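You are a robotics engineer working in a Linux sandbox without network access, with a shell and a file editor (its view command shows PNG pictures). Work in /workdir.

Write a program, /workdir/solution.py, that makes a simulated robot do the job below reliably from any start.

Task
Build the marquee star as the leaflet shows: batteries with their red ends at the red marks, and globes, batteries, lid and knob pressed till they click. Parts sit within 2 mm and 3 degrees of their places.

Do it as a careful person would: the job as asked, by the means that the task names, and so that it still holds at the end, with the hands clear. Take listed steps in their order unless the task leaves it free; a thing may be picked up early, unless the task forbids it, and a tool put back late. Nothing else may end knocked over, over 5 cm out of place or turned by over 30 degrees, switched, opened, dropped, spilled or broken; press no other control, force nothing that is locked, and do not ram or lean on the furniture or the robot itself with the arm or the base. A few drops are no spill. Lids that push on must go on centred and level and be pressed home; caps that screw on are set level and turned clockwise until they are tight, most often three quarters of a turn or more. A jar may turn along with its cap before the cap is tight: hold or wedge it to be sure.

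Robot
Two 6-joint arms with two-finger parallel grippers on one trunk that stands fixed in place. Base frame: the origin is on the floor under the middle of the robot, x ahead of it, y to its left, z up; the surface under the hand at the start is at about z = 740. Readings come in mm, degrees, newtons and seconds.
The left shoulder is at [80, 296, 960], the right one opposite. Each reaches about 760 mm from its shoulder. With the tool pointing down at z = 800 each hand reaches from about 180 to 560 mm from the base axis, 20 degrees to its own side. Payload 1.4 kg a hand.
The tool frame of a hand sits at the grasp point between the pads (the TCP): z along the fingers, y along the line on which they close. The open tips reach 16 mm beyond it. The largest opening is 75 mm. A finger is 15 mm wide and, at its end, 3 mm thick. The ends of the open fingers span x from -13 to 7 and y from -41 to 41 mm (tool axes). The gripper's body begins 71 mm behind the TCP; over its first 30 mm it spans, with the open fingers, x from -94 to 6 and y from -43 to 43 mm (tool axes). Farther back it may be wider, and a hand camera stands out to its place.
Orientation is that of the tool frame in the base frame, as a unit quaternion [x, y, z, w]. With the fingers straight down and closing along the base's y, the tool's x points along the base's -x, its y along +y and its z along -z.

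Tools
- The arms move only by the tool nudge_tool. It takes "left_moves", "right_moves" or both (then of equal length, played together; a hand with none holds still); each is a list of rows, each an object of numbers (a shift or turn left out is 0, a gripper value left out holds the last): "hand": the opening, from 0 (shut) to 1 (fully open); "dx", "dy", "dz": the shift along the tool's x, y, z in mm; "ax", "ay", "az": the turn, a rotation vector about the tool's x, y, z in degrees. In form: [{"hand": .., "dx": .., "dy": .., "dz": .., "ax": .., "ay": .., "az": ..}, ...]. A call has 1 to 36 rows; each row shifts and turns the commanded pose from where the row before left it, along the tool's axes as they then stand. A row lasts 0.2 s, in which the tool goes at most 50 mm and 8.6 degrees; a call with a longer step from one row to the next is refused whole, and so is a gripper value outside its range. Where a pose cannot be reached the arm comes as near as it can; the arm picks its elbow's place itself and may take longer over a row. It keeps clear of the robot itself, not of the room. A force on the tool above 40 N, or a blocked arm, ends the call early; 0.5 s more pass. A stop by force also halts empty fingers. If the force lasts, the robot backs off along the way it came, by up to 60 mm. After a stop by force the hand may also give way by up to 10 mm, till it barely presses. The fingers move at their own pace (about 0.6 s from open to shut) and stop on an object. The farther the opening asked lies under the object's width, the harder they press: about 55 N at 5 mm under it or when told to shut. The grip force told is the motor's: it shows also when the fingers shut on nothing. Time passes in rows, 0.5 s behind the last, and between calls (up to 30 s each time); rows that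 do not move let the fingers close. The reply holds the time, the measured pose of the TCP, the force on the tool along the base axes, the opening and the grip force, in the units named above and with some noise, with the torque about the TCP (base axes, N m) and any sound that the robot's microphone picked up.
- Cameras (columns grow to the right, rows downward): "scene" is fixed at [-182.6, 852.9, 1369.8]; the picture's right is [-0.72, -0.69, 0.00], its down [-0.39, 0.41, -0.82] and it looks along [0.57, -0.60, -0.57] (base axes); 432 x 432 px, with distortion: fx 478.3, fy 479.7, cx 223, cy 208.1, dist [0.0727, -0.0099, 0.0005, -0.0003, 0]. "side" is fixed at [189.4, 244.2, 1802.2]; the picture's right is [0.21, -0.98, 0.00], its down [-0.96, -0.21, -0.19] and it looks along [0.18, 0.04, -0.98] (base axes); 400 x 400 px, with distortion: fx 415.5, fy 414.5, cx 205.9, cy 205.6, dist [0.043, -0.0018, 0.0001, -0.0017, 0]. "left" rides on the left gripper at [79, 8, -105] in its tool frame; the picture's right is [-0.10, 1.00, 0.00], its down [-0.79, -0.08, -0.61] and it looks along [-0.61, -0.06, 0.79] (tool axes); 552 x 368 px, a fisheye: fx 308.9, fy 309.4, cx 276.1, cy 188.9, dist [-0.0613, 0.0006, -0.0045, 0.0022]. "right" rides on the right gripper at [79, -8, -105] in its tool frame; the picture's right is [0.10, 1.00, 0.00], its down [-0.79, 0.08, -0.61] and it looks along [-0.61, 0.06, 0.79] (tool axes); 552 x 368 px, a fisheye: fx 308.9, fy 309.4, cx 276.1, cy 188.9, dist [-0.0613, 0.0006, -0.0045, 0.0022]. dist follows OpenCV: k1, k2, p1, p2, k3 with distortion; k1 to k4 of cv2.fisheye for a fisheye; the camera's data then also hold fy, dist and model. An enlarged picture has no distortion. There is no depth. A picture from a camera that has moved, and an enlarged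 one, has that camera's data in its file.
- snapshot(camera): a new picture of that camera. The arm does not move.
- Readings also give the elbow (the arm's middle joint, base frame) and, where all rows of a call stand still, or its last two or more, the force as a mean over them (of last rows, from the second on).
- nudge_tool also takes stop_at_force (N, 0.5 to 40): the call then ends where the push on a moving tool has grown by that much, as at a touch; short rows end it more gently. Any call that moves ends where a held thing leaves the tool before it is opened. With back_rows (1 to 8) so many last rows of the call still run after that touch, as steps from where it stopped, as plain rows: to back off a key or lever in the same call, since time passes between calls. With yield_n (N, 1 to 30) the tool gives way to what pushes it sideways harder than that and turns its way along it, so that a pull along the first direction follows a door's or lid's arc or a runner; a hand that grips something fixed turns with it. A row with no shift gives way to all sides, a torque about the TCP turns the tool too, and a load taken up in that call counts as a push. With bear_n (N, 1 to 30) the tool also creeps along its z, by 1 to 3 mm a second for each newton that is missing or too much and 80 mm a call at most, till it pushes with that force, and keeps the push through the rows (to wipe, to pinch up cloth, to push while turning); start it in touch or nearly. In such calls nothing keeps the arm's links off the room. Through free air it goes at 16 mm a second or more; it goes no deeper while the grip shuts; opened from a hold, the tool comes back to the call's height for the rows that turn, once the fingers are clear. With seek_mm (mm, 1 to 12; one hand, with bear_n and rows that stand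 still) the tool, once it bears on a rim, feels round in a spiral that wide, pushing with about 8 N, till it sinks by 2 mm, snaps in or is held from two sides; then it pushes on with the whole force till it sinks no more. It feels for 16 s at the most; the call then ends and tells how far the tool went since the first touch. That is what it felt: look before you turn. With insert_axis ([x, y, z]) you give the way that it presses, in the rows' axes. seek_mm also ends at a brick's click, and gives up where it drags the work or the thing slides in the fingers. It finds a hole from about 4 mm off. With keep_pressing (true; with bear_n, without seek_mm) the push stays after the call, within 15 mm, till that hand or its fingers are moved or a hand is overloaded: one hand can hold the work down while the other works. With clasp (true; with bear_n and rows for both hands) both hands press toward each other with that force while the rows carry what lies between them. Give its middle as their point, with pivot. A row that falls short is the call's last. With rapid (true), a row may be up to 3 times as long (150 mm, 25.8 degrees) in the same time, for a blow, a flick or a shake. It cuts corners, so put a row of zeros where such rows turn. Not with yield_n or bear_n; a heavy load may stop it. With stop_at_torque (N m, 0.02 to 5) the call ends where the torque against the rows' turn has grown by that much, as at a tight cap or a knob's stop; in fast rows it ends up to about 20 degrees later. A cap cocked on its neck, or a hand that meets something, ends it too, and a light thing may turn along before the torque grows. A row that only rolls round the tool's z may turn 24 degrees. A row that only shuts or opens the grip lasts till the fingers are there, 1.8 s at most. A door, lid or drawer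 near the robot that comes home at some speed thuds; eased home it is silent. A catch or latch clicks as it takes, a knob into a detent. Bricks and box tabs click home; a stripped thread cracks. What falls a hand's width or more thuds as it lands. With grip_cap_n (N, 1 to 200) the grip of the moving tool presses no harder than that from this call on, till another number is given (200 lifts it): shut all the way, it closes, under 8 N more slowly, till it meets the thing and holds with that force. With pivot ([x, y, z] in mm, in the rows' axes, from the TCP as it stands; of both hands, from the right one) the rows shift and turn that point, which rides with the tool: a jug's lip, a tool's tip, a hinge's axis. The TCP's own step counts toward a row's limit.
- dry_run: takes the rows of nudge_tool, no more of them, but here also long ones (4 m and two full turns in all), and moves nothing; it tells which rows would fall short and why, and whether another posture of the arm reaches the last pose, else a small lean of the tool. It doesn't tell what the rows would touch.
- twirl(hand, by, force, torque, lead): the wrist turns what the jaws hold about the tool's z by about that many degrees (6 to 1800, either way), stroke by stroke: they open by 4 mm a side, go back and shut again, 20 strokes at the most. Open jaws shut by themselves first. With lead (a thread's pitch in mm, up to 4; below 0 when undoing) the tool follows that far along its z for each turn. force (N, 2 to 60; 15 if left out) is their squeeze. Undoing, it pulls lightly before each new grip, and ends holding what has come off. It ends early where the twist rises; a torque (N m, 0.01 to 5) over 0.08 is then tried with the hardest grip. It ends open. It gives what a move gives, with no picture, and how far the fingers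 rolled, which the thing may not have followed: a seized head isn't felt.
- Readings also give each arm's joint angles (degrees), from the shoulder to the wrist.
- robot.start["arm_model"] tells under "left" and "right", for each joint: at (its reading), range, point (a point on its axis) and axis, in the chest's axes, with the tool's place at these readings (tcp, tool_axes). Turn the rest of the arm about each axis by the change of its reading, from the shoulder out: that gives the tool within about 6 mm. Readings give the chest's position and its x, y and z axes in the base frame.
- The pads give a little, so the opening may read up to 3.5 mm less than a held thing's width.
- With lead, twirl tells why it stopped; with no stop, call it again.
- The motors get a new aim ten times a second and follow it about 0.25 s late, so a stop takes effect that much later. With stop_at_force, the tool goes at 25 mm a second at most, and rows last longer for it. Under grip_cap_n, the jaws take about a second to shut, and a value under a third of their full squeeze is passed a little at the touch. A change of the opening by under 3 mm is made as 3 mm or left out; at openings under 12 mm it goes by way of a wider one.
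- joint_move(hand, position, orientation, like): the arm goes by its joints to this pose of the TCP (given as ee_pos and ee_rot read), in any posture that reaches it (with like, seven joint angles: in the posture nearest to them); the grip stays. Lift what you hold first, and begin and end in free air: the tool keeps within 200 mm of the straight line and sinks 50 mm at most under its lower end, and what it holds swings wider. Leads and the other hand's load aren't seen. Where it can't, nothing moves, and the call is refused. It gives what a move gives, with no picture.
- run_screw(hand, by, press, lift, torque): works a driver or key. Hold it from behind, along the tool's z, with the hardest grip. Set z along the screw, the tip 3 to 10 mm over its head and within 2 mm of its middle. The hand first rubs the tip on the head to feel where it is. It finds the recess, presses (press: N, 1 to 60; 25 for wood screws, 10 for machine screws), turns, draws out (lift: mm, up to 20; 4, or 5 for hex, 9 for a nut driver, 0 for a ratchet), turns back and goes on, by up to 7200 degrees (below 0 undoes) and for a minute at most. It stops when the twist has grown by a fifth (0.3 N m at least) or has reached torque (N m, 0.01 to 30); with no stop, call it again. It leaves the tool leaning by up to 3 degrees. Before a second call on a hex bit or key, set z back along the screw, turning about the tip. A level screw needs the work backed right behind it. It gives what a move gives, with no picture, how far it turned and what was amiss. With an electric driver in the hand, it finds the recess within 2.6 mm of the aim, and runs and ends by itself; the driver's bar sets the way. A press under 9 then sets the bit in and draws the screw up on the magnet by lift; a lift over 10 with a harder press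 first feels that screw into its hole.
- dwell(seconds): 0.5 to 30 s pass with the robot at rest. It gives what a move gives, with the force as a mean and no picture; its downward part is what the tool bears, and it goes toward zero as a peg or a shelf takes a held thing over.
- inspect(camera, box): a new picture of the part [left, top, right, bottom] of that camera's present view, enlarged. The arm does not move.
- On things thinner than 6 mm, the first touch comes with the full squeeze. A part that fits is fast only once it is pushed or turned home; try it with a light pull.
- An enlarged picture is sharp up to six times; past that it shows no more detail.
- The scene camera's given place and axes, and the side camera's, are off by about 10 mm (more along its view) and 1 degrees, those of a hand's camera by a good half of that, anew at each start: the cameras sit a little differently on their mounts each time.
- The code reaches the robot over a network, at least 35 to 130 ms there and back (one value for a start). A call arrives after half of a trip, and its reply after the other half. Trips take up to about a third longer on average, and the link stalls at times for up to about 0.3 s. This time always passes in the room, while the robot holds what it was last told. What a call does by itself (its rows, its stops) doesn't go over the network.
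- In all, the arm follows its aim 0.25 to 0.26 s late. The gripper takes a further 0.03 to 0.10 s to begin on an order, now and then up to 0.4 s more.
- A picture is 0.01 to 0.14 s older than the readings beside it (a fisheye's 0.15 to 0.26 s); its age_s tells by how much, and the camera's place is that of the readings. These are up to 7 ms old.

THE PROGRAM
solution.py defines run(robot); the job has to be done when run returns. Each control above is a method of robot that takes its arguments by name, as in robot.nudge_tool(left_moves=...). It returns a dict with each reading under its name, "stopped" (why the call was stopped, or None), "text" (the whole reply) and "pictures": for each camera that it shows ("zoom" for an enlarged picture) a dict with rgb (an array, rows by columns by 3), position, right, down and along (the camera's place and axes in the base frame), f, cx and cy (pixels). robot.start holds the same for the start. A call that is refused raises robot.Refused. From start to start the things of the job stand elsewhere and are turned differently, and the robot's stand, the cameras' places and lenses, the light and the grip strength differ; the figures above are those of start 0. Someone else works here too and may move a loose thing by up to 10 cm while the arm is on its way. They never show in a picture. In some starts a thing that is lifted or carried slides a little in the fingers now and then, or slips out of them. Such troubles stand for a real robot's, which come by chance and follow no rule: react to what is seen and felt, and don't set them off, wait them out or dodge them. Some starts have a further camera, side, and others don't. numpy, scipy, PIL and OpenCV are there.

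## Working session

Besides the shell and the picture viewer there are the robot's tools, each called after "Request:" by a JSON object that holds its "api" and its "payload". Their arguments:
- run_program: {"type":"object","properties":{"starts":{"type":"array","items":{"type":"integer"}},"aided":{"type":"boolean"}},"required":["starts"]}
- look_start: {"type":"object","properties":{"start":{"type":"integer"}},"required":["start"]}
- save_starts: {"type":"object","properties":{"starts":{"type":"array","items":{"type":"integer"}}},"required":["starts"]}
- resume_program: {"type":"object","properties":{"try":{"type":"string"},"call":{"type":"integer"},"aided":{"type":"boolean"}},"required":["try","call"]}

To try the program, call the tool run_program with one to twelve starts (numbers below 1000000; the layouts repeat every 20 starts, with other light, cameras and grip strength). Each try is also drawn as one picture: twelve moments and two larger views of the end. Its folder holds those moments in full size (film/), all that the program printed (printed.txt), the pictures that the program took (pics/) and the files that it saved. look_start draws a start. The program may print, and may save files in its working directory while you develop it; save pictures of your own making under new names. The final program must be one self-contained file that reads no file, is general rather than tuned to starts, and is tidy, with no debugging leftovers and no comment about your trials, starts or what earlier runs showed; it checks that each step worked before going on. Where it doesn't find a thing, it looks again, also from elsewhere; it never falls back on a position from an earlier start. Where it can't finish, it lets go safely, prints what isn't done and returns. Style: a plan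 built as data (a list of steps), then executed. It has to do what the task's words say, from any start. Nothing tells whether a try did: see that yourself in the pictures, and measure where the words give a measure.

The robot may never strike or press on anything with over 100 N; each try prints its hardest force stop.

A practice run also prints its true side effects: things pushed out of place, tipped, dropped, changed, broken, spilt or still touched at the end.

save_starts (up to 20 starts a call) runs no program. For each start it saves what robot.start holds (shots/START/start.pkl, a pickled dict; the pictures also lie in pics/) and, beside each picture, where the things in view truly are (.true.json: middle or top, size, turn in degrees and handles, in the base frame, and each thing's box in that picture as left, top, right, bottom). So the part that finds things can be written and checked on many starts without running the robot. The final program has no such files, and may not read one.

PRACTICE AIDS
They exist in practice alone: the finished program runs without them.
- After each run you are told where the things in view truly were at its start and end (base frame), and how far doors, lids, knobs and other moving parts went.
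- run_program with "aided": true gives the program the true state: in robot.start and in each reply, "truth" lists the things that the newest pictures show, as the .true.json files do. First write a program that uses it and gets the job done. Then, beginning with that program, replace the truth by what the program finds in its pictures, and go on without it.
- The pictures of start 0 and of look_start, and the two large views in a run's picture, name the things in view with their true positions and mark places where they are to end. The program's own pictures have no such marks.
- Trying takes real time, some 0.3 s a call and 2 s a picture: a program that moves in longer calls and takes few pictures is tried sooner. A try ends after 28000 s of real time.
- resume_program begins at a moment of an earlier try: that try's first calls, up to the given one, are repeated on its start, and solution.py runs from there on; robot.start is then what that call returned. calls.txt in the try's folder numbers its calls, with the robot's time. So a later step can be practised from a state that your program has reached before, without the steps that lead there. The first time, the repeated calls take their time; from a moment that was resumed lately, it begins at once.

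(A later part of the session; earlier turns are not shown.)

```bash
cd /workdir; cat dev/m4*.py dev/m5*.py dev/m6*.py
```

```text
# ----------------------------------------------------------------------------
# The things of the job and the hand (mm)
# ----------------------------------------------------------------------------

TABLE = 740.0
WORKTOP = np.array([[-60.0, -700.0], [850.0, 850.0]])
FELT = 6.0
SOCKETS = [polar(54, a) for a in STAR_POINTS]
SLOTS = [(-14, y) for y in (-109, -127, -145)]
SHAFT = (45.9, -126.8)
BALL, NECK, NECK_END = 12.3, 8.9, 17.6
CRADLES = [(-60, y) for y in (-99, -55, -11)]


def backboard():
    """x across the star, y toward its top point; the battery box lies below the star, its red marks toward +x."""
    solids = star(108.3, 57.4, 2.7, 3, 'board') + star(99.7, 52.9, 3, 9.4, 'board')
    solids += [prism([(-56, -70), (64, -70), (64, -155), (62.5, -158.4), (59, -159.8), (-51, -159.8), (-54.5, -158.4),
                      (-56, -155)], 2.7, 3, 'board'),
               block((-50, 50), (-71, -40), (2.7, 3), 'board')]
    for at in SOCKETS:
        solids += [lathe([(5.8, 9.4), (5.8, 17.8), (4.7, 19.8)], 'black', pose([*at, 0])),
                   lathe([(2.26, 19), (2.26, 22.2)], 'lamp', pose([*at, 0]))]
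    xs, ys = np.array([-48.9, 20.9]), np.array([-155.2, -98.5])
    solids.append(block(xs, ys, (3, 5.6), 'black'))
    for end, inward in enumerate((1, -1)):
        solids += [block((xs[end], xs[end] + 8.9 * inward), ys, (3, 14), 'black'),
                   block(xs, (ys[end], ys[end] + 2.9 * inward), (3, 14), 'black'),
                   block(xs, (-127 + 8 * inward, -127 + 10 * inward), (3, 12), 'black', False)]
    for _, y in SLOTS:
        solids.append(block((-6.1, 6.2), (y - 5.2, y + 5.2), (5, 5.7), 'red'))
        solids += [block((x - dx, x + dx), (y - dy, y + dy), (5, 5.75), 'white')
                   for x, dx, dy in ((0, 3.1, 0.6), (0, 0.6, 3.1), (-30.4, 3, 0.6))]
    return solids + [lathe([(7.9, 3), (7.9, 9.2)], 'black', pose([*SHAFT, 0])),
                     lathe([(3, 9), (3, 20), (2, 22)], 'black', pose([*SHAFT, 0]), False)]


def tray():
    """The inner walls lie in shade, so the dark felt seems to reach up to the top of the frame."""
    solids = [block((-124, 124), (-134, 134), (0, FELT), 'felt', False)]
    for k in (-1, 1):
        solids += [block((124 * k, 130 * k), (-140, 140), (11.9, 12), 'table'),
                   block((-130, 130), (134 * k, 140 * k), (11.9, 12), 'table'),
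                   block((124 * k, 125 * k), (-134, 134), (FELT, 11.9), 'felt', False),
                   block((-124, 124), (134 * k, 135 * k), (FELT, 11.9), 'felt', False)]
    return solids


def holders():
    """The pegs for the globes and the cradles for the batteries, in their tray's frame."""
    pegs = [lathe([(4.5, FELT), (4.5, 11)], 'felt', pose([x, y, 0]))
            for x, y in ((-70, 95), (0, 95), (70, 95), (-35, 40), (35, 40))]
    return pegs + [block((x + dx - 3, x + dx + 3), (y + 7.5 * k, y + 11.5 * k), (FELT, 18), 'wood')
                   for x, y in CRADLES for dx in (-14, 14) for k in (-1, 1)]


def stand():
    """The block on which the liner lies, in the middle of its tray."""
    return [block((-18, 18), (-18, 18), (FELT, 26), 'wood')]


def liner():
    holes = [lathe([(7.6, 2), (7.6, 2.55)], 'black', pose([*at, 0]), False) for at in SOCKETS]
    return star(99.4, 52.6, 0, 2.5, 'gold') + holes + [lathe([(12, 2.5), (12, 17), (10.8, 18.5)], 'pink')]


def rim():
    return [prism([polar(107.8, a), polar(57.3, a + k), polar(53.8, a + k), polar(101.3, a)], 0, 26, 'teal')
            for a in STAR_POINTS for k in (-36, 36)]


def globe(paint):
    return [Ball(BALL, paint), lathe([(NECK, -6), (NECK, -NECK_END)], paint)]


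def battery():
    along = pose(R=ry(90))
    return [lathe([(7.1, -25), (7.1, 9.8)], 'white', along), lathe([(7.1, 9.8), (7.1, 23.5)], 'red', along),
            lathe([(2.6, 23.5), (2.6, 25)], 'steel', along, False)]


def lid():
    return [block((-35, 35), (-28.5, 28.5), (0, 8.3), 'black'), block((-13, 13), (-3, 3), (8, 18), 'black')]


def knob():
    return [lathe([(9, 0), (9, 14.7), (7.7, 16)], 'pink')]


def leaflet():
    return [Solid([(x, y, z) for x in (-210, 210) for y, z in ((0, 0), (3, 0), (134, 265), (137, 265))], 'white')]


def shirt():
    return [block((-92, 92), (-112, 112), (0, 42), 'mint')]


# The hand in the tool's frame, as sections: z, the ends in x and the ends in y (a finger's from its pad).
FINGER = [(16.1, -7.1, 6.5, -0.15, 2.3), (-5, -25.5, 6.5, 0.3, 6.2), (-30, -53, 6.5, 0, 16), (-44, -94, 6.5, 0, 25),
          (-65, -94, 6.5, 0, 25)]
PALM = [(-52, -94, 8, -45, 45), (-100, -94, 8, -45, 45)]
WRIST = [(-100, -88, 0, -44, 44), (-270, -88, 0, -44, 44)]
CAMERA = [(-96, 82, 92, -24, 24), (-117, 60, 109, -24, 24), (-140, 0, 92, -24, 24)]


def tapered(sections, side=1, traced=False):
    rings = [[(x, side * y, z) for x in (x0, x1) for y in (y0, y1)] for z, x0, x1, y0, y1 in sections]
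    return [Solid(a + b, 'hand', traced and a is rings[0]) for a, b in zip(rings, rings[1:])]


def lattice(sections, spacing, side=1):
    """Points on the skin of a tapered body."""
    points = []
    for a, b in itertools.pairwise(np.array(sections, float)):
        for z, x0, x1, y0, y1 in np.linspace(a, b, int(np.abs(b - a).max() / spacing) + 2):
            xs, ys = (np.linspace(u, v, int((v - u) / (2 * spacing)) + 2) for u, v in ((x0, x1), (y0, y1)))
            points += [(x, side * y, z) for x in xs for y in ys if x in (x0, x1) or y in (y0, y1)]
    return np.unique(points, axis=0)


FINGERS = {side: tapered(FINGER, side, True) for side in (-1, 1)}
FINGER_POINTS = {side: np.r_[lattice(FINGER[:2], 4, side), lattice(FINGER[1:4], 10, side)] for side in (-1, 1)}
BODY = tapered(PALM)
BODY_POINTS = np.r_[lattice(PALM, 25), lattice(WRIST, 45), lattice(CAMERA, 20)]


def hand_bodies(tool, width):
    return [(FINGERS[side], tool @ pose([0, side * width / 2, 0])) for side in (-1, 1)] + [(BODY, tool)]


def hand_points(width):
    return np.concatenate([FINGER_POINTS[side] + [0, side * width / 2, 0] for side in (-1, 1)] + [BODY_POINTS])


# ----------------------------------------------------------------------------
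# Kinematics, for one set of joint angles or for many at once
# ----------------------------------------------------------------------------

SIDES = {'left': -1, 'right': 1}
SHOULDERS = {name: np.array([60.0, -300.0 * side, 960.0]) for name, side in SIDES.items()}
JOINT_LIMITS = np.array([[-120, -30, 24, -86, 15, -114], [120, 115, 165, 86, 165, 114]], float)
SHOULDER_OFFSET, UPPER_ARM, WRIST_LINK = 20.0, 264.0, 74.0
FOREARM, FOREARM_BEND = np.hypot(245, 60), np.arctan2(60, 245)
WRIST_TO_TOOL = np.array([44.0, 0.0, 166.3])


def tool_at(name, joints):
    side, q = SIDES[name], np.radians(joints).T
    yaw, forearm, pitch = side * q[0], q[1] + q[2] - FOREARM_BEND, q[1] + q[2] + q[3] - np.pi
    out = SHOULDER_OFFSET + UPPER_ARM * np.sin(q[1]) + FOREARM * np.sin(forearm) - WRIST_LINK * np.sin(pitch)
    up = UPPER_ARM * np.cos(q[1]) + FOREARM * np.cos(forearm) - WRIST_LINK * np.cos(pitch)
    wrist = Rotation.from_euler('YXZ', np.stack([pitch, side * (np.pi / 2 - q[4]), -side * q[5]], -1))
    T = np.zeros((*np.shape(yaw), 4, 4))
    T[..., :3, :3] = (Rotation.from_rotvec(np.multiply.outer(yaw, UP)) * wrist).as_matrix() @ DOWN
    T[..., :3, 3] = SHOULDERS[name] + np.stack([out * np.cos(yaw), out * np.sin(yaw), up], -1)
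    T[..., :3, 3] += T[..., :3, :3] @ WRIST_TO_TOOL
    T[..., 3, 3] = 1
    return T


def joints_for(name, T):
    """Beyond its reach the arm comes out stretched, which lies outside the joint limits."""
    side, R = SIDES[name], T[..., :3, :3]
    x, y, z = (T[..., :3, 3] - R @ WRIST_TO_TOOL - SHOULDERS[name]).T
    yaw = np.arctan2(y, x)
    M = Rotation.from_rotvec(np.multiply.outer(-yaw, UP)).as_matrix() @ R @ DOWN
    pitch, roll = np.arctan2(M[..., 0, 2], M[..., 2, 2]), -np.arcsin(np.clip(M[..., 1, 2], -1, 1))
    spin = np.arctan2(M[..., 1, 0], M[..., 1, 1])
    out, up = np.hypot(x, y) - SHOULDER_OFFSET + WRIST_LINK * np.sin(pitch), z + WRIST_LINK * np.cos(pitch)
    elbow = np.arccos(np.clip((out ** 2 + up ** 2 - UPPER_ARM ** 2 - FOREARM ** 2) / (2 * UPPER_ARM * FOREARM), -1, 1))
    second = np.arctan2(out, up) - np.arctan2(FOREARM * np.sin(elbow), UPPER_ARM + FOREARM * np.cos(elbow))
    third = elbow + FOREARM_BEND
    return np.degrees(np.stack([side * yaw, second, third, pitch + np.pi - second - third,
                                np.pi / 2 - side * roll, -side * spin], -1))


def jacobian(name, joints):
    """The shift of the TCP (mm) for a degree of each joint."""
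    return (tool_at(name, joints + 0.01 * np.eye(6))[:, :3, 3] - tool_at(name, joints)[:3, 3]).T / 0.01


def sag(joints):
    """What the links droop beyond the motors' readings under their own weight (degrees)."""
    q = np.radians(joints)
    return np.multiply.outer(np.sin(q[..., 1]), [0, 0.57, 0, 0, 0, 0]) + np.multiply.outer(
        np.sin(q[..., 1:4].sum(-1)), [0, 0, 0.3, 0.8, 0, 0])


def raised(T, height):
    return shifted(T, height * UP)


# ----------------------------------------------------------------------------
# What is known of the things, and how the hand can get at them
# ----------------------------------------------------------------------------

HOVER = 40.0
SLACK = 9.0         # how much wider than a part the fingers open


def grasps(width, spots, depths, leans=range(-36, 37, 6)):
    """Tool poses in a part's frame: each spot (a pose) lies between the pads, a depth beyond the TCP."""
    return [(width, spot @ pose(R=ry(lean) @ DOWN) @ pose([0, 0, -depth]))
            for spot in spots for depth in depths for lean in leans]


def spun(at, angles):
    return np.array([pose(at, rz(angle)) for angle in angles])


def wall_spots():
    notch = polar(55.5, 54)
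    walls = [unit(polar(104.5, 54 + k) - notch) for k in (-36, 36)]
    return [spot for wall in walls for along in (20, 28)
            for spot in spun([*(notch + along * wall), 20], heading(wall) + np.array([0, 180]))]


class Kind:
    """period is the turn about z after which it looks the same, 0 for round things; rest the height of its origin
    over what it lies on; entry the height over its seat at which it begins to go in."""

    def __init__(self, name, solids, period=360, rest=0.0, entry=0.0, holds=()):
        self.name, self.solids, self.period, self.rest, self.entry = name, solids, period, rest, entry
        self.widths, self.grasps = (np.array([hold[k] for hold in holds]) for k in (0, 1))
        self.twins = spun((0, 0, 0), np.arange(0, 360, period or 10))
        self.points = np.concatenate([solid.points for solid in solids])
        self.radius = np.linalg.norm(self.points[:, :2], axis=1).max()
        self.small = self.radius < 60


BOARD = Kind('backboard', backboard())
TRAY = Kind('tray', tray(), 180)
HOLDERS = Kind('holders', holders())
STAND = Kind('stand', stand())
LEAFLET = Kind('leaflet', leaflet())
SHIRT = Kind('shirt', shirt(), 180)
FAR_HALF = Kind('far half', [Solid([(x, y, z) for x, z in ((470, 0), (850, 0), (600, 270), (850, 270))
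                                    for y in (-300, 650)], 'white')])
LINER = Kind('liner', liner(), 72, entry=13, holds=grasps(24, spun((0, 0, 12), range(0, 72, 12)), [11]))
RIM = Kind('rim', rim(), 72, entry=9.5, holds=grasps(3.6, wall_spots(), [10]))
GLOBES = PINK_GLOBE, WHITE_GLOBE = [
    Kind(f'{paint} globe', globe(paint), 0, 12.3, 10, grasps(24.6, [np.eye(4)], [9, 12], range(-120, 121, 5)))
    for paint in ('pink', 'white')]
BATTERY = Kind('battery', battery(), 360, 7.1, 8.5,
               grasps(50, spun((0, 0, 0), (90, 270)), [12]) + grasps(14.2, spun((0, 0, 0), (0, 180)), [12.5]))
LID = Kind('lid', lid(), 180, entry=6,
           holds=grasps(6, spun((0, 0, 15), [0]), [12, 14]) + grasps(26, spun((0, 0, 15), [90]), [12, 14]))
KNOB = Kind('knob', knob(), 0, entry=13, holds=grasps(18, spun((0, 0, 10), [0]), [10, 13]))
SUPPORTS = (BOARD, TRAY)


class Thing:
    def __init__(self, kind, place):
        self.kind, self.place, self.seat = kind, place, None

    @property
    def position(self):
        return self.place[:3, 3]

    @property
    def body(self):
        return self.kind.solids, self.place


def cells(points):
    """Indices into the height map, which has a cell for each square millimetre."""
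    index = np.clip(np.rint(points[..., :2] - WORKTOP[0]), 0, WORKTOP[1] - WORKTOP[0] - 1).astype(np.int32)
    return index[..., 0], index[..., 1]


@functools.lru_cache(64)
def relief(kind, place_bytes):
    """The heights of a thing's solids, each with the window of the height map that it covers."""
    place, patches = np.frombuffer(place_bytes).reshape(4, 4), []
    for solid in kind.solids:
        window = tuple(slice(max(i.min() - 1, 0), i.max() + 1) for i in cells(apply(place, solid.points)))
        x, y = np.mgrid[window]
        eyes = apply(inv(place), np.stack([x + WORKTOP[0, 0], y + WORKTOP[0, 1], np.full(x.shape, 2e3)], -1))
        patches.append((window, 2e3 - solid.depths(eyes, -place[2, :3])))
    return patches


def disc(radius):
    return (np.hypot(*np.mgrid[-radius:radius + 1, -radius:radius + 1]) <= radius + 0.3).astype(np.uint8)


class Ground:
    """The height of whatever stands on the table."""

    def __init__(self, things):
        self.heights = {0: np.full((WORKTOP[1] - WORKTOP[0]).astype(int), TABLE, np.float32)}
        for thing in things:
            for window, heights in relief(thing.kind, thing.place.tobytes()):
                self.heights[0][window] = np.maximum(self.heights[0][window], heights)

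    def under(self, points, margin=0):
        if margin not in self.heights:
            self.heights[margin] = cv2.dilate(self.heights[0], disc(margin))
        return self.heights[margin][cells(points)]

    def gaps(self, tools, points, margins):
        """For each margin and tool pose, how high the tool's points pass over what lies within that margin."""
        placed = points @ tools[:, :3, :3].transpose(0, 2, 1) + tools[:, None, :3, 3]
        return [(placed[..., 2] - self.under(placed, margin)).min(1) for margin in margins]


def body_gap(tools, points):
    """How far the tool's points stay from the robot's own stand and shoulders."""
    x, y, z = np.moveaxis(points @ tools[:, :3, :3].transpose(0, 2, 1) + tools[:, None, :3, 3], -1, 0)
    return np.minimum(np.maximum(x - 161, z - 860), np.hypot(x - 60, np.abs(y) - 300) - 44).min(1)


def strain(arm, tools, width, ground, spare=0.0):
    """How awkward each tool pose is; inf where the arm can't take it or the hand would hit something.

    A plan keeps something to spare for the corrections that come with a closer look.
    """
    flat, points = tools.reshape(-1, 4, 4), hand_points(width)
    costs, tilt = np.full(len(flat), np.inf), np.degrees(np.arccos(np.clip(-flat[:, 2, 2], -1, 1)))
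    left = np.flatnonzero((tilt < 56 - 5 * spare) & (np.abs(flat[:, 2, 1]) < 0.3 - 0.1 * spare))
    if len(left):
        joints = arm.joints_for(flat[left])
        room = np.minimum(arm.room(joints), arm.room(arm.joints_for(raised(flat[left], HOVER + 12))))
        left, joints, room = (a[room.min(1) > 5 * spare - 2] for a in (left, joints, room))
    if len(left):
        tight, loose = ground.gaps(flat[left], points, (1, 5))
        wide, = ground.gaps(flat[left], points[points[:, 2] < -25], (8,))
        own = np.minimum(body_gap(tool_at(arm.name, joints - arm.bias), points[::3]), body_gap(flat[left], points[::3]) + 7)
        cost = ((tilt[left] / 35) ** 2 + 8 * np.abs(flat[left, 2, 1]) + 2 * (np.maximum(1 - room / 20, 0) ** 2).sum(1)
                + 0.25 * np.clip(4 - loose, 0, 10) + 0.15 * np.clip(8 - wide, 0, 15) + 0.15 * np.maximum(15 - own, 0))
        costs[left] = np.where((tight > 2 * spare - 0.5) & (own > 3 * spare - 3), cost, np.inf)
        for tool in arm.failures:
            costs[left] += 3 * (np.abs((flat[left] - tool)[:, :3] / [0.2, 0.2, 0.2, 15]).max((1, 2)) < 1)
    return costs.reshape(tools.shape[:-2])


def free_spots(things, kind, ground):
    """Level places with room for a part, on a tray or on the table between the trays and the backboard."""
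    supports = [apply(t.place, t.kind.points)[:, :2] for t in things if t.kind in SUPPORTS]
    sides = ConvexHull(np.concatenate(supports)).equations
    grid = np.mgrid[150:650:6, -350:350:6].reshape(2, -1).T
    grid = grid[(grid @ sides[:, :2].T + sides[:, 2]).max(1) < -kind.radius]
    floor, room = ground.under(grid), np.zeros(len(grid))
    for level in (TABLE, TABLE + FELT):
        flat = (np.abs(ground.heights[0] - level) < 1).astype(np.uint8)
        room = np.maximum(room, cv2.distanceTransform(flat, cv2.DIST_L2, 5)[cells(grid)])
    spots = []
    for i in np.argsort(-room):
        if room[i] > kind.radius + 7 and all(norm(grid[i] - spot[:2]) > 45 for spot in spots):
            spots.append(np.array([*grid[i], floor[i]]))
    return spots


def resting_places(kind, spots):
    if kind in GLOBES:
        attitudes = [pose([0, 0, 17.6])] + [pose([0, 0, kind.rest], rz(yaw) @ ry(90)) for yaw in range(0, 360, 45)]
    else:
        attitudes = spun((0, 0, kind.rest), np.arange(0, kind.period or 1, 30))
    return [pose(spot) @ attitude for spot in spots for attitude in attitudes]


@dataclass
class Leg:
    """One carry: the arm takes the part at one tool pose and lets it go at another, for good if it is the last."""
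    arm: object
    width: float
    grasp: np.ndarray
    take: np.ndarray
    put: np.ndarray
    last: bool
    cost: float


def first_leg(arms, things, part, seat):
    """The first leg of the easiest way to bring a part to its seat, by way of places where it is set down."""
    kind, ground = part.kind, Ground([t for t in things if t is not part])

    def holds(place, above=0.0):
        tools = place @ kind.twins[:, None] @ kind.grasps
        costs = np.zeros((len(arms), *tools.shape[:2]))
        for (a, arm), width in itertools.product(enumerate(arms), set(kind.widths)):
            alike = kind.widths == width
            costs[a][:, alike] = strain(arm, raised(tools[:, alike], above), width + SLACK, ground, 1)
        return costs.min(1), tools[costs.argmin(1), np.arange(len(kind.grasps))]

    def set_downs(place, costs, tools):
        """A globe that is let go leaning a little rocks upright by itself."""
        if kind not in GLOBES or place[2, 2] < 0.9:
            return costs, tools
        depths, ways = np.linalg.norm(kind.grasps[:, :3, 3], axis=1), kind.grasps[:, :3, 2]
        lean = np.degrees(np.arccos(np.clip(ways @ ways.T, -1, 1)))
        extra = np.where((lean < 21) & (np.abs(depths - depths[:, None]) < 0.1), (lean / 14) ** 2, np.inf)
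        total = costs[:, None] + extra
        return total.min(2), np.take_along_axis(tools, total.argmin(2)[..., None, None], 1)

    (start, takes), (end, puts) = holds(part.place), holds(seat, 7.0 * (kind is BATTERY))
    total, last = start + 1.5 * end, True
    if total.min() > 4 and np.isfinite(start).any() and kind.small:
        places = resting_places(kind, free_spots(things, kind, ground))
        again = [holds(place) for place in places]
        down = [set_downs(place, *hold) for place, hold in zip(places, again)]
        taking, putting = (np.array([costs.ravel() for costs, _ in table]) for table in (again, down))
        remaining = 3 + (taking + 1.5 * end.ravel()).min(1) if places else []
        onward = [3 + (costs + putting + remaining[:, None]).min() for costs in taking]
        for place, (costs, tools), rest in zip(places, down, np.minimum(remaining, onward)):
            by_way = start + costs + rest + 0.003 * norm(place[:3, 3] - part.position)
            if by_way.min() < total.min():
                total, puts, last = by_way, tools, False
    a, g = np.unravel_index(total.argmin(), total.shape)
    return Leg(arms[a], kind.widths[g], kind.grasps[g], takes[a, g], puts[a, g], last, total[a, g])
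```

```bash
cd /workdir; cat dev/m7*.py dev/m8*.py
```

```text
# ----------------------------------------------------------------------------
# An arm. Its joints are soft and stick, so rows are worked out joint by joint
# ----------------------------------------------------------------------------

OPEN = 75.0
DEAD_BAND = np.array([0.25, 0.65, 0.4, 0.35, 0.38, 0.35])      # degrees that a moving joint trails its aim
STIFFNESS = np.array([1200, 1100, 1200, 400, 200, 200])        # N mm a degree
LIFT = np.array([0, -1, 0, 1, 0, 0])
PARKED = np.array([-55, 5, 105, 70, 90, 0])


class Trouble(Exception):
    """Something did not go as planned; the step begins again with a look."""


def camera_of(picture):
    axes = np.array([picture[axis] for axis in ('right', 'down', 'along')]).T
    return pose(picture['position'], Rotation.from_matrix(axes).as_matrix())


class Arm:
    """bias is what the true joint angles have over their readings, shift how far the whole arm then lies off,
    trim what its height errs beyond that where it is now, and mount the camera's pose in the tool's frame."""

    def __init__(self, robot, name):
        self.robot, self.name, self.bias, self.shift, self.load = robot, name, np.zeros(6), np.zeros(3), None
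        self.sightings, self.fingertips, self.failures, self.trim = [], [], [], 0.0
        self.read(robot.start)
        self.aim = self.readings.copy()
        self.lens = View(robot.start['pictures'][name])
        self.mount = self.told_mount = inv(self.tool) @ camera_of(robot.start['pictures'][name])

    @property
    def joints(self):
        return self.readings + self.bias

    @property
    def tool(self):
        return self.tool_at(self.joints)

    @property
    def camera(self):
        return self.tool @ self.mount

    def tool_at(self, joints):
        return shifted(tool_at(self.name, joints), self.shift + self.trim * UP)

    def joints_for(self, tool):
        return joints_for(self.name, shifted(tool, -self.shift - self.trim * UP))

    def room(self, joints):
        return np.minimum(joints - JOINT_LIMITS[0], JOINT_LIMITS[1] - joints) - np.abs(self.bias)

    def read(self, reply):
        angles = np.delete(reply[f'{self.name}_joint angles'], 2)
        J, miss = jacobian(self.name, angles), reply[f'{self.name}_ee_pos'] - tool_at(self.name, angles)[:3, 3]
        self.readings = angles + J.T @ np.linalg.solve(J @ J.T + 11 * np.eye(3), miss) + sag(angles)
        self.width = reply[f'{self.name}_width']
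        self.force = np.array(reply.get(f'{self.name}_mean force', reply[f'{self.name}_wrist_force']))
        if self.load:
            part, grasp = self.load
            part.place = self.tool @ inv(grasp)

    def follow(self, path, width=None):
        """Play one row for each set of joint angles. Tells whether a click was heard."""
        if self.room(np.array(path)).min() < min(self.room(self.joints).min(), 0) - 6:
            raise Trouble('the arm cannot reach there')
        aims = np.vstack([self.aim, np.array(path) - self.bias])
        rows = [dict(zip(('dx', 'dy', 'dz', 'ax', 'ay', 'az'), untwist(inv(a) @ b).tolist()))
                for a, b in itertools.pairwise(tool_at(self.name, aims - sag(aims)))]
        if width is not None:
            rows[0]['hand'] = float(np.clip(width / OPEN, 0, 1))
        clicked = False
        for first in range(0, len(rows), 36):
            reply = self.robot.nudge_tool(**{f'{self.name}_moves': rows[first:first + 36]})
            self.read(reply)
            clicked |= 'snap' in reply['text'] or 'click' in reply['text']
            if reply['stopped'] or 'out of reach' in reply['text']:
                self.aim = self.readings.copy()
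                raise Trouble(reply['stopped'] or 'the arm fell short')
        self.aim = aims[-1]
        return clicked

    def hold(self, rows=2, width=None):
        return self.follow([self.aim + self.bias] * rows, width)

    def steps(self, corners, pace):
        """Rows from the present aim through some joint angles, none longer than pace (mm)."""
        path = []
        for a, b in itertools.pairwise([self.aim + self.bias, *corners]):
            tools = self.tool_at(np.linspace(a, b, 9))
            longest = max(max(norm(B[:3, 3] - A[:3, 3]), 5.5 * turn_between(A, B)) for A, B in itertools.pairwise(tools))
            path += list(np.linspace(a, b, int(np.ceil(8 * longest / pace - 0.01)) + 1)[1:])
        return path

    def way(self, goal, ground):
        """Rows to some joint angles by the lowest arch that clears everything."""
        points = hand_points(self.width)
        if self.load:
            part, grasp = self.load
            points = np.r_[points, apply(inv(grasp), part.kind.points)]
        arches = []
        for lift in (0, 2, 4, 7, 10, 14, 20, 28):
            corners = [self.joints, self.joints + lift * LIFT, goal + lift * LIFT, goal]
            tools = self.tool_at(np.concatenate([np.linspace(a, b, n) for (a, b), n in
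                                                 zip(itertools.pairwise(corners), (4, 60, 4))]))
            gaps, = ground.gaps(tools, points, (14,))
            slack = [gaps[end] + 0.3 * np.linalg.norm(tools[:, :3, 3] - tools[end, :3, 3], axis=1) for end in (0, -1)]
            arches.append((max((np.minimum(np.minimum(*slack), 20) - 4 - gaps).max(), 0), lift, corners))
            if arches[-1][0] == 0:
                break
        return self.steps(min(arches, key=lambda arch: arch[:2])[2][1:], 30 if self.load else 44)

    def travel(self, goal, ground, width=None):
        self.trim = 0.0
        self.follow(self.way(goal, ground) + [goal] * 3, width)
        self.aim = self.readings + np.clip(self.aim - self.readings, -DEAD_BAND, DEAD_BAND)

    def descent(self, tool, height):
        """The joint angles along a plumb line down to a pose, and the lead that keeps the joints moving there."""
        heights = np.r_[np.arange(height, 9, -9), np.arange(min(height, 9), 0, -3), 0]
        line = self.joints_for(np.array([raised(tool, h) for h in heights]))
        side = np.where(self.joints_for(raised(tool, 4)) - line[-1] > 1e-6, -1, 1)
        return line, side * DEAD_BAND

    def approach(self, tool, height, ground=None, width=None):
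        """Come down on a pose from a height, with a run-up, so that each joint always arrives from the same side."""
        line, lead = self.descent(tool, height)
        run_up = line[-1] - np.sign(lead) * np.maximum(np.sign(lead) * (line[-1] - line[0]), 0.6)
        path = self.way(run_up - lead, ground) if ground else self.steps([run_up - lead], 20)
        path += [run_up - lead, run_up + lead, (run_up + line[0]) / 2 + lead, *(line + lead), line[-1] + lead]
        self.follow(path + [path[-1]], width)
        lag = self.aim - self.readings - lead
        self.aim = self.aim - (1.0 if ground else 0.6) * lag

    def miss(self, tool, point=(0, 0, 0)):
        """By how much a point that rides with the tool is off from where it would be at that pose."""
        return apply(self.tool, point) - apply(tool, point)

    def settle(self, tool, height, within, point=(0, 0, 0), width=None, again=8, tries=5):
        """Approach a pose till the hand has come to rest close enough to it."""
        for attempt in range(tries):
            self.approach(tool, height if attempt == 0 else again, width=width)
            miss = self.miss(tool, point)
            note(f'   settle {attempt} {miss} turn {turn_between(self.tool, tool):.2f}')
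            if max(norm(miss[:2]), 0.5 * abs(miss[2])) < within * (1 + 0.25 * attempt):
                return
        if norm(miss) > 4:
            raise Trouble('the hand does not get to its place')

    def plumb(self, height, width=None):
        """Go straight up or down from where the hand is."""
        start, moved = self.joints, np.array([0, 1, 1, 1, 0, 0], bool)
        heights = np.linspace(0, 1, int(abs(height) / 6) + 3) ** (1.5 if height > 0 else 1) * height
        line = self.joints_for(np.array([raised(self.tool, h) for h in heights]))
        lead = np.sign(line[1] - start) * DEAD_BAND
        path = np.where(moved, line + lead, self.aim + self.bias)
        return self.follow([*self.steps([path[0]], 20), *path[1:], path[-1]], width)

    def bear(self, force, point=(0, 0, 0), rows=4):
        """Push with a force (N, base axes) at a point that rides with the tool, or relax if it is nought."""
        ends = apply(self.tool, point), *(apply(T, point) for T in self.tool_at(self.joints + 0.01 * np.eye(6)))
        torques = (np.array(ends[1:]) - ends[0]) @ force / np.radians(0.01)
        goal = self.joints + torques / STIFFNESS + DEAD_BAND * np.tanh(torques / STIFFNESS / DEAD_BAND)
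        return self.follow([*np.linspace(self.aim + self.bias, goal, rows + 1)[1:], goal, goal])

    def grip(self, width):
        self.hold(5, width)

    def picture(self, points=None):
        """A picture from the hand, enlarged on some points if given, and its camera's pose."""
        if points is None:
            return View(self.robot.snapshot(camera=self.name)['pictures'][self.name]), self.camera
        pixels = self.lens.project(apply(inv(self.camera), points))
        low, high = (np.clip(end, 0, self.lens.size) for end in (pixels.min(0), pixels.max(0)))
        least = 45 * self.lens.focal[0] / norm(np.mean(points, 0) - self.camera[:3, 3])
        half = np.clip(max((high - low).max() / 2, least), 46, self.lens.size / 2)
        middle = np.clip((low + high) / 2, half, self.lens.size - half)
        box = np.r_[middle - half, middle + half].astype(int).tolist()
        return View(self.robot.inspect(camera=self.name, box=box)['pictures']['zoom']), self.camera


# ----------------------------------------------------------------------------
# Finding the things, and learning how the arms err
# ----------------------------------------------------------------------------

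STOCK = {BOARD: 1, LEAFLET: 1, TRAY: 2, LINER: 1, RIM: 1, BATTERY: 3, LID: 1, PINK_GLOBE: 2, WHITE_GLOBE: 3, KNOB: 1,
         SHIRT: 1}
SEARCH_GRID = np.mgrid[150:700:30, -570:810:30, TABLE:TABLE + 1].reshape(3, -1).T
TIPS = np.array([[0, -OPEN / 2, 14], [0, OPEN / 2, 14]])
BOARD_MARKS = np.array([(*at, 10) for at in (*SOCKETS, *SLOTS, SHAFT, *(polar(100, a) for a in STAR_POINTS))])
ARM_SPREAD = np.array([0.5, 0.7, 0.7, 3.5, 2.0, 2.5, 1.5, 1.5, 1.5, 5, 5, 7, 0.6, 0.6, 0.6])
TILTS, BEARINGS = np.mgrid[0:160:3, 0:360:3].reshape(2, -1)
AXES = Rotation.from_euler('yz', np.c_[TILTS, BEARINGS], degrees=True).apply(UP)
HOME = np.array([0, 12, 87, 75, 95, 10])        # the posture in which an arm's TCP is where it is read


def around(points, margin):
    return np.concatenate([points + margin * step for step in np.r_[np.eye(3), -np.eye(3)]])


def hand_mask(arm):
    """Where the open hand hides the view of its own camera."""
    columns, rows = arm.lens.size // 4
    pixels = np.mgrid[:rows, :columns].reshape(2, -1).T[:, ::-1] * 4 + 1.5
    hit = cast(hand_bodies(inv(arm.mount), OPEN), arm.lens.rays(pixels)).reshape(rows, columns) >= 0
    return cv2.resize(cv2.dilate(hit.astype(np.uint8), np.ones((5, 5))), arm.lens.size) > 0


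def lookouts(arm, ground):
    """Joint angles at which the hand is high and free."""
    tools = np.array([pose([*SHOULDERS[arm.name][:2] + polar(reach, bearing), z], rz(bearing + yaw) @ ry(lean) @ DOWN)
                      for reach in (230, 300, 380, 450) for bearing in range(-60, 61, 20) for z in (850, 940)
                      for yaw in (-90, -45, 0, 45, 90) for lean in (15, -10, -35, -60)])
    joints, points = arm.joints_for(tools), hand_points(OPEN)[::3]
    lowest = (tools[:, 2, :3] @ points.T).min(1) + tools[:, 2, 3]
    return joints[(arm.room(joints).min(1) > 5) & (ground.gaps(tools, points, (25,))[0] > 25)
                  & (body_gap(tools, points) > 25) & (lowest > TABLE + 80)]


def sights(arm, joints, points):
    """How well each point is seen from each set of joint angles, from 0 to 1."""
    cameras = arm.tool_at(joints) @ arm.mount
    lines = points - cameras[:, None, :3, 3]
    local, distance = lines @ cameras[:, :3, :3], np.linalg.norm(lines, axis=2)
    pixels = arm.lens.project(local)
    seen = arm.lens.holds(pixels, 15)
    seen[seen] = ~hand_mask(arm)[tuple(pixels[seen].astype(int).T[::-1])]
    steep, central = -lines[..., 2] / distance, local[..., 2] / distance
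    return seen * np.minimum(280 / distance, 1) ** 2 * np.clip(3 * steep - 1.3, 0, 1) * np.clip(3 * central - 1.5, 0, 1)


def calibrate(arms, board):
    """Fit the arms' biases and mounts, and the backboard's place, to what the cameras saw. Gives that place."""
    def errors(x):
        for arm, own in zip(arms, x[3:].reshape(2, -1)):
            read, true = tool_at(arm.name, HOME + np.array([0 * own[:6], own[:6]]))[:, :3, 3]
            yield arm, own[:6], read - true + own[6:9], arm.told_mount @ twist(own[9:])

    def misses(x):
        middle, parts = pose([0, -40, 0]), [x[3:] / np.tile(ARM_SPREAD, 2)]
        back = inv(board @ pose([*x[:2], 0], rz(x[2])) @ middle)
        for arm, bias, shift, mount in errors(x):
            parts += [untwist(back @ pose(shift) @ tool_at(arm.name, readings + bias) @ mount @ seen @ middle)
                      / [0.8, 0.8, 0.8, 0.3, 0.3, 0.2] for readings, seen in arm.sightings]
            parts += [(apply(mount, seen) - TIPS).ravel() / 0.4 for seen in arm.fingertips]
        return np.concatenate(parts)

    result = least_squares(misses, least_squares(misses, np.zeros(33)).x, loss='soft_l1', f_scale=2.0)
    for arm, bias, shift, mount in errors(result.x):
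        arm.bias, arm.shift, arm.mount = bias, shift, mount
    note(f'calibration {result.x[3:18]} {result.x[18:]} rms {np.sqrt(np.mean(result.fun ** 2)):.2f}')
    return board @ pose([*result.x[:2], 0], rz(result.x[2]))


def convincing(kind, fit):
    share, length = {SHIRT: (0.38, 2), LEAFLET: (0.7, 1.2), RIM: (0.65, 2), TRAY: (0.85, 2.6)}.get(kind, (0.7, 3))
    return fit.share > share and fit.length > length * kind.radius and fit.hue_miss < (0.3 if kind.small else 0.6)


def lying(centre, tilt, bearing):
    return pose(centre, rz(bearing) @ ry(tilt))


def levelled(place, height):
    return pose([*place[:2, 3], height], rz(heading(place[:3, 0])))


class Bench:
    """The two arms and what they have found."""

    def __init__(self, robot):
        self.arms, self.things, self.cleared = [Arm(robot, name) for name in SIDES], [], False

    def found(self, *kinds):
        return [thing for thing in self.things if thing.kind in kinds]

    def missing(self, kinds):
        return [kind for kind in kinds if len(self.found(kind)) < STOCK[kind]]

    @property
    def board(self):
        return self.found(BOARD)[0]

    def ground(self):
        """Till the leaflet has been looked for, the far half of the table counts as taken."""
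        held = [arm.load[0] for arm in self.arms if arm.load]
        things = [thing for thing in self.things if thing not in held]
        return Ground(things if self.cleared else things + [Thing(FAR_HALF, pose([0, 0, TABLE]))])

    def use(self, arm):
        """Only one arm works at a time; the other waits at its own side."""
        for other in self.arms:
            if other is not arm and np.abs(other.joints - PARKED).max() > 8:
                other.travel(PARKED, self.ground(), OPEN)
        return arm

    def fit(self, arm, shot, solids, guess, spread, reach, but=(), axes=np.eye(3)):
        others = [t.body for t in self.things if t not in but] + hand_bodies(arm.tool, arm.width)
        fit = Fit(*shot, solids, guess, spread, others, reach, axes)
        if 0.3 < fit.share < 0.8:
            again = Fit(*shot, solids, fit.place, spread, others, reach / 2, axes)
            fit = again if again.support > fit.support else fit
        return fit

    def fit_globe(self, arm, shot, kind, guess, reach, but):
        """First the ball, then the way its neck points: most likely it stands upright or lies on its side."""
        fit = max((self.fit(arm, shot, kind.solids[:1], shifted(guess, step), [reach, reach, 3, 1, 1, 1], reach, but)
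                   for step in around(np.zeros((1, 3)), reach) * [1, 1, 0]), key=lambda fit: fit.support)
        view, camera = shot
        evidence = neck_lengths(view, apply(inv(camera), fit.place[:3, 3]), AXES @ camera[:3, :3])
        best = np.argmax(evidence - 0.25 * np.minimum(np.minimum(2 * TILTS, np.abs(TILTS - 90)), 24) - 3 * (TILTS % 75 > 12) * (TILTS < 75))
        note(f'neck {evidence[best]:.1f} tilt {TILTS[best]} bearing {BEARINGS[best]} upright {evidence[0]:.1f} max {evidence.max():.1f} at {TILTS[evidence.argmax()]} {BEARINGS[evidence.argmax()]}')
        fit.place = lying(fit.place[:3, 3], TILTS[best] * (TILTS[best] > 15), BEARINGS[best])
        return fit

    def on_tray(self, point):
        return any((np.abs(apply(inv(tray.place), point)[:2]) < (127, 137)).all() for tray in self.found(TRAY))

    def rested(self, kind, place, camera):
        """A place moved along the line of sight to the height at which such a thing would lie there."""
        height = TABLE + FELT * self.on_tray(place[:3, 3]) + kind.rest + {LINER: 23, BATTERY: 7}.get(kind, 0)
        line = place[:3, 3] - camera[:3, 3]
        return shifted(place, line * (height - place[2, 3]) / line[2])

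    def fit_resting(self, arm, shot, kind, guess, reach, but=()):
        if kind in GLOBES:
            return self.fit_globe(arm, shot, kind, guess, reach, but)
        height, tilt = {LINER: (4, 4), BATTERY: (4, 2), LEAFLET: (1, 1), SHIRT: (5, 1)}.get(kind, (2, 1))
        return self.fit(arm, shot, kind.solids, guess, [reach, reach, height, tilt, tilt, 10], reach, but)

    def candidates(self, arm, shot, kind):
        """Places in a whole picture at which a thing of this kind may lie."""
        if kind is LEAFLET:
            return [self.board.place @ pose([0, y, 0], rz(yaw)) for y in range(130, 260, 25) for yaw in (-8, 0, 8)]
        on_table = kind in (*SUPPORTS, SHIRT)
        floor = TABLE if on_table else TABLE + FELT + kind.rest + {LINER: 23, BATTERY: 7}.get(kind, 0)
        return [place for backdrop in (['table'] if on_table else ['felt', 'table']) for _, place in
                scan(*shot, kind.solids[:1] if kind in GLOBES else kind.solids, kind.period, floor, backdrop,
                     hand_mask(arm), 14 if kind.small else 4)]

    def taken(self, kind, place, camera):
        """Whether something known already accounts for what is seen at a place."""
        if not kind.small:
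            rivals = self.found(kind, *SUPPORTS) if kind in (*SUPPORTS, SHIRT) else self.found(kind)
            return any(norm(t.position - place[:3, 3]) < 170 for t in rivals)
        rivals = [t for t in self.things if t.kind.small or t.kind in (LEAFLET, SHIRT)]
        bodies = [(t.kind.solids, shifted(t.place, -camera[:3, 3])) for t in rivals]
        marks = [t.position for t in self.things if t.kind.small or t.kind is LINER]
        marks += list(apply(self.board.place, BOARD_MARKS[:9]))
        middle = apply(place, [0, 0, 0 if kind.rest else 8])
        return (cast(bodies, unit(middle - camera[:3, 3])[None])[0] >= 0
                or min(norm((mark - middle)[:2]) for mark in marks) < 13)

    def examine(self, arm, wanted):
        """Take a picture, and check on an enlarged one whatever looks like a thing that is still missing."""
        shot = arm.picture()
        for kind in self.missing(wanted):
            reach, solids = np.clip(kind.radius / 5, 5, 22), kind.solids[:1] if kind in GLOBES else kind.solids
            height = 12 if kind is BOARD and not arm.sightings else 3
            fits = [self.fit(arm, shot, solids, place, [reach, reach, height, height / 4, height / 4, 10], reach)
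                    for place in self.candidates(arm, shot, kind) if not self.taken(kind, place, shot[1])]
            tried = []
            for rough in sorted(fits, key=lambda fit: -fit.support):
                at = rough.place[:3, 3]
                if (rough.share > (0.35 if kind is SHIRT else 0.5) and rough.length > 1.5 * kind.radius and rough.hue_miss < 0.5
                        and len(tried) < 3 and self.missing([kind])
                        and all(norm(at - other) > 10 for other in tried) and not self.taken(kind, rough.place, shot[1])
                        and not self.confirm(arm, kind, rough.place)):
                    tried.append(at)

    def confirm(self, arm, kind, place):
        shot = arm.picture(around(apply(place, kind.points[kind.points[:, 2] < 100]), 14))
        if kind not in (*SUPPORTS, LEAFLET):
            place = self.rested(kind, place, shot[1])
        guesses = place @ spun((0, 0, 0), (0, 90) if kind is TRAY else [0])
        fit = max((self.fit_resting(arm, shot, kind, guess, np.clip(kind.radius / 10, 4, 14)) for guess in guesses),
                  key=lambda fit: fit.support)
        good = convincing(kind, fit)
        note(f'confirm {kind.name} {good} share {fit.share:.2f} length {fit.length:.0f} hue {fit.hue_miss:.2f} at {fit.place[:3, 3]}', fit=fit)
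        if good:
            self.things.append(Thing(kind, levelled(fit.place, TABLE) if kind in (*SUPPORTS, LEAFLET) else fit.place))
        return good

    def search(self, wanted, middle, spread, looks):
        """Look from wherever the most is left to see round a middle, till all that is wanted is found."""
        weights = np.exp(-0.5 * (((SEARCH_GRID[:, :2] - middle) / spread) ** 2).sum(1))
        visited = []
        while self.missing(wanted) and len(visited) < looks:
            options, ground = [], self.ground()
            for arm in self.arms:
                joints = lookouts(arm, ground)
                seen = sights(arm, joints, SEARCH_GRID)
                worth = seen @ weights / (1 + np.abs(joints - arm.joints).max(1) / 500)
                for earlier in (at for who, at in visited if who is arm):
                    worth *= 1 - 0.8 * np.exp(-np.abs(joints - earlier).max(1) / 30)
                options.append((worth.max(), arm, joints[worth.argmax()], seen[worth.argmax()]))
            _, arm, joints, seen = max(options, key=lambda option: option[0])
            self.use(arm).travel(joints, ground, OPEN)
            note(f'look from {arm.name} {arm.tool[:3, 3]} for {[k.name for k in self.missing(wanted)]}')
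            self.examine(arm, wanted)
            weights *= 1 - 0.85 * seen
            visited.append((arm, joints))

    def learn(self, arm):
        """Look at the backboard and the fingertips from several sides to learn where the hand truly is."""
        joints = lookouts(arm, self.ground())
        seen = sights(arm, joints, apply(self.board.place, BOARD_MARKS)).mean(1)
        joints, apart = joints[seen > 0.5 * seen.max()], 1e3 * seen[seen > 0.5 * seen.max()] / seen.max()
        for _ in range(11):
            goal = joints[apart.argmax()]
            apart = np.minimum(apart, np.linalg.norm((joints - goal) * [1, 1, 1, 1, 1, 0.5], axis=1))
            self.use(arm).approach(arm.tool_at(goal), 9, self.ground(), OPEN)
            doubt = (30, 16, 10)[min(len(arm.sightings), 2)]
            shot = arm.picture(around(apply(self.board.place, BOARD_MARKS), doubt + 10))
            fit = max((self.fit(arm, shot, BOARD.solids, shifted(self.board.place, step), [30, 30, 30, 4, 4, 4], doubt,
                                [self.board]) for step in around(np.zeros((1, 3)), doubt / 3)), key=lambda f: f.support)
            note(f'board from {arm.name}: share {fit.share:.2f} length {fit.length:.0f} off {untwist(inv(self.board.place) @ fit.place)}', fit=fit)
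            if fit.share < 0.7 or fit.length < 450:
                continue
            arm.sightings.append((arm.readings, inv(arm.camera) @ fit.place))
            if len(arm.sightings) > 1 and len(arm.fingertips) < 2:
                arm.fingertips += self.fingertips(arm)
            self.board.place = calibrate(self.arms, self.board.place)
            if len(arm.sightings) >= 6 and arm.fingertips:
                return
        raise Trouble(f'the {arm.name} camera gets no clear view of the backboard and the fingertips')

    def fingertips(self, arm):
        """Where the open fingertips are in the camera's frame; nothing if they don't stand out."""
        solids = [Solid(s.points + [0, side * arm.width / 2, 0], s.paint, s.traced)
                  for side in (-1, 1) for s in FINGERS[side]]
        shot, others = arm.picture(around(apply(arm.tool, TIPS), 16)), [t.body for t in self.things]
        fit = max((Fit(*shot, solids, arm.tool @ pose(step), [8, 8, 8, 1, 1, 2], others, 10, arm.tool[:3, :3])
                   for step in around(np.zeros((1, 3)), 4)), key=lambda f: f.support)
        note(f'fingertips share {fit.share:.2f} length {fit.length:.0f} {untwist(inv(arm.tool) @ fit.place)}', fit=fit)
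        return [apply(inv(arm.camera) @ fit.place, TIPS)] if fit.share > 0.8 else []

    def survey(self):
        for arm in self.arms:
            if self.missing([BOARD]):
                self.examine(arm, [BOARD])
        self.search([BOARD], (400, 150), (200, 250), 8)
        if self.missing([BOARD]):
            raise Trouble('the backboard is not in sight')
        for arm in self.arms:
            self.learn(arm)
        self.search([LEAFLET], apply(self.board.place, [0, 190, 0])[:2], (40, 170), 5)
        self.cleared = True
        wanted = [kind for kind in STOCK if kind not in (SHIRT, LEAFLET)]
        self.search(wanted, self.board.position[:2] + [30, -40], (170, 420), 10)
        self.furnish()

    def furnish(self):
        """The holders lie in the tray that has the batteries; a shirt matters only near a part off the trays."""
        batteries = np.array([thing.position[:2] for thing in self.found(BATTERY)]).reshape(-1, 1, 2)
        for place in (tray.place @ twin for tray in self.found(TRAY) for twin in TRAY.twins):
            cradles = apply(place, [(*at, 0) for at in CRADLES])[:, :2]
            if (np.linalg.norm(batteries - cradles, axis=2) < 10).sum() >= 2:
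                self.things.append(Thing(HOLDERS, place))
        for tray in self.found(TRAY):
            if any(norm(tray.position - rim.position) < 60 for rim in self.found(RIM)):
                self.things.append(Thing(STAND, tray.place))
        strays = [part.position[:2] for part in self.things if part.kind.small and not self.on_tray(part.position)]
        if strays:
            self.search([SHIRT], max(strays, key=lambda at: norm(at - self.board.position[:2])), (120, 120), 1)
```

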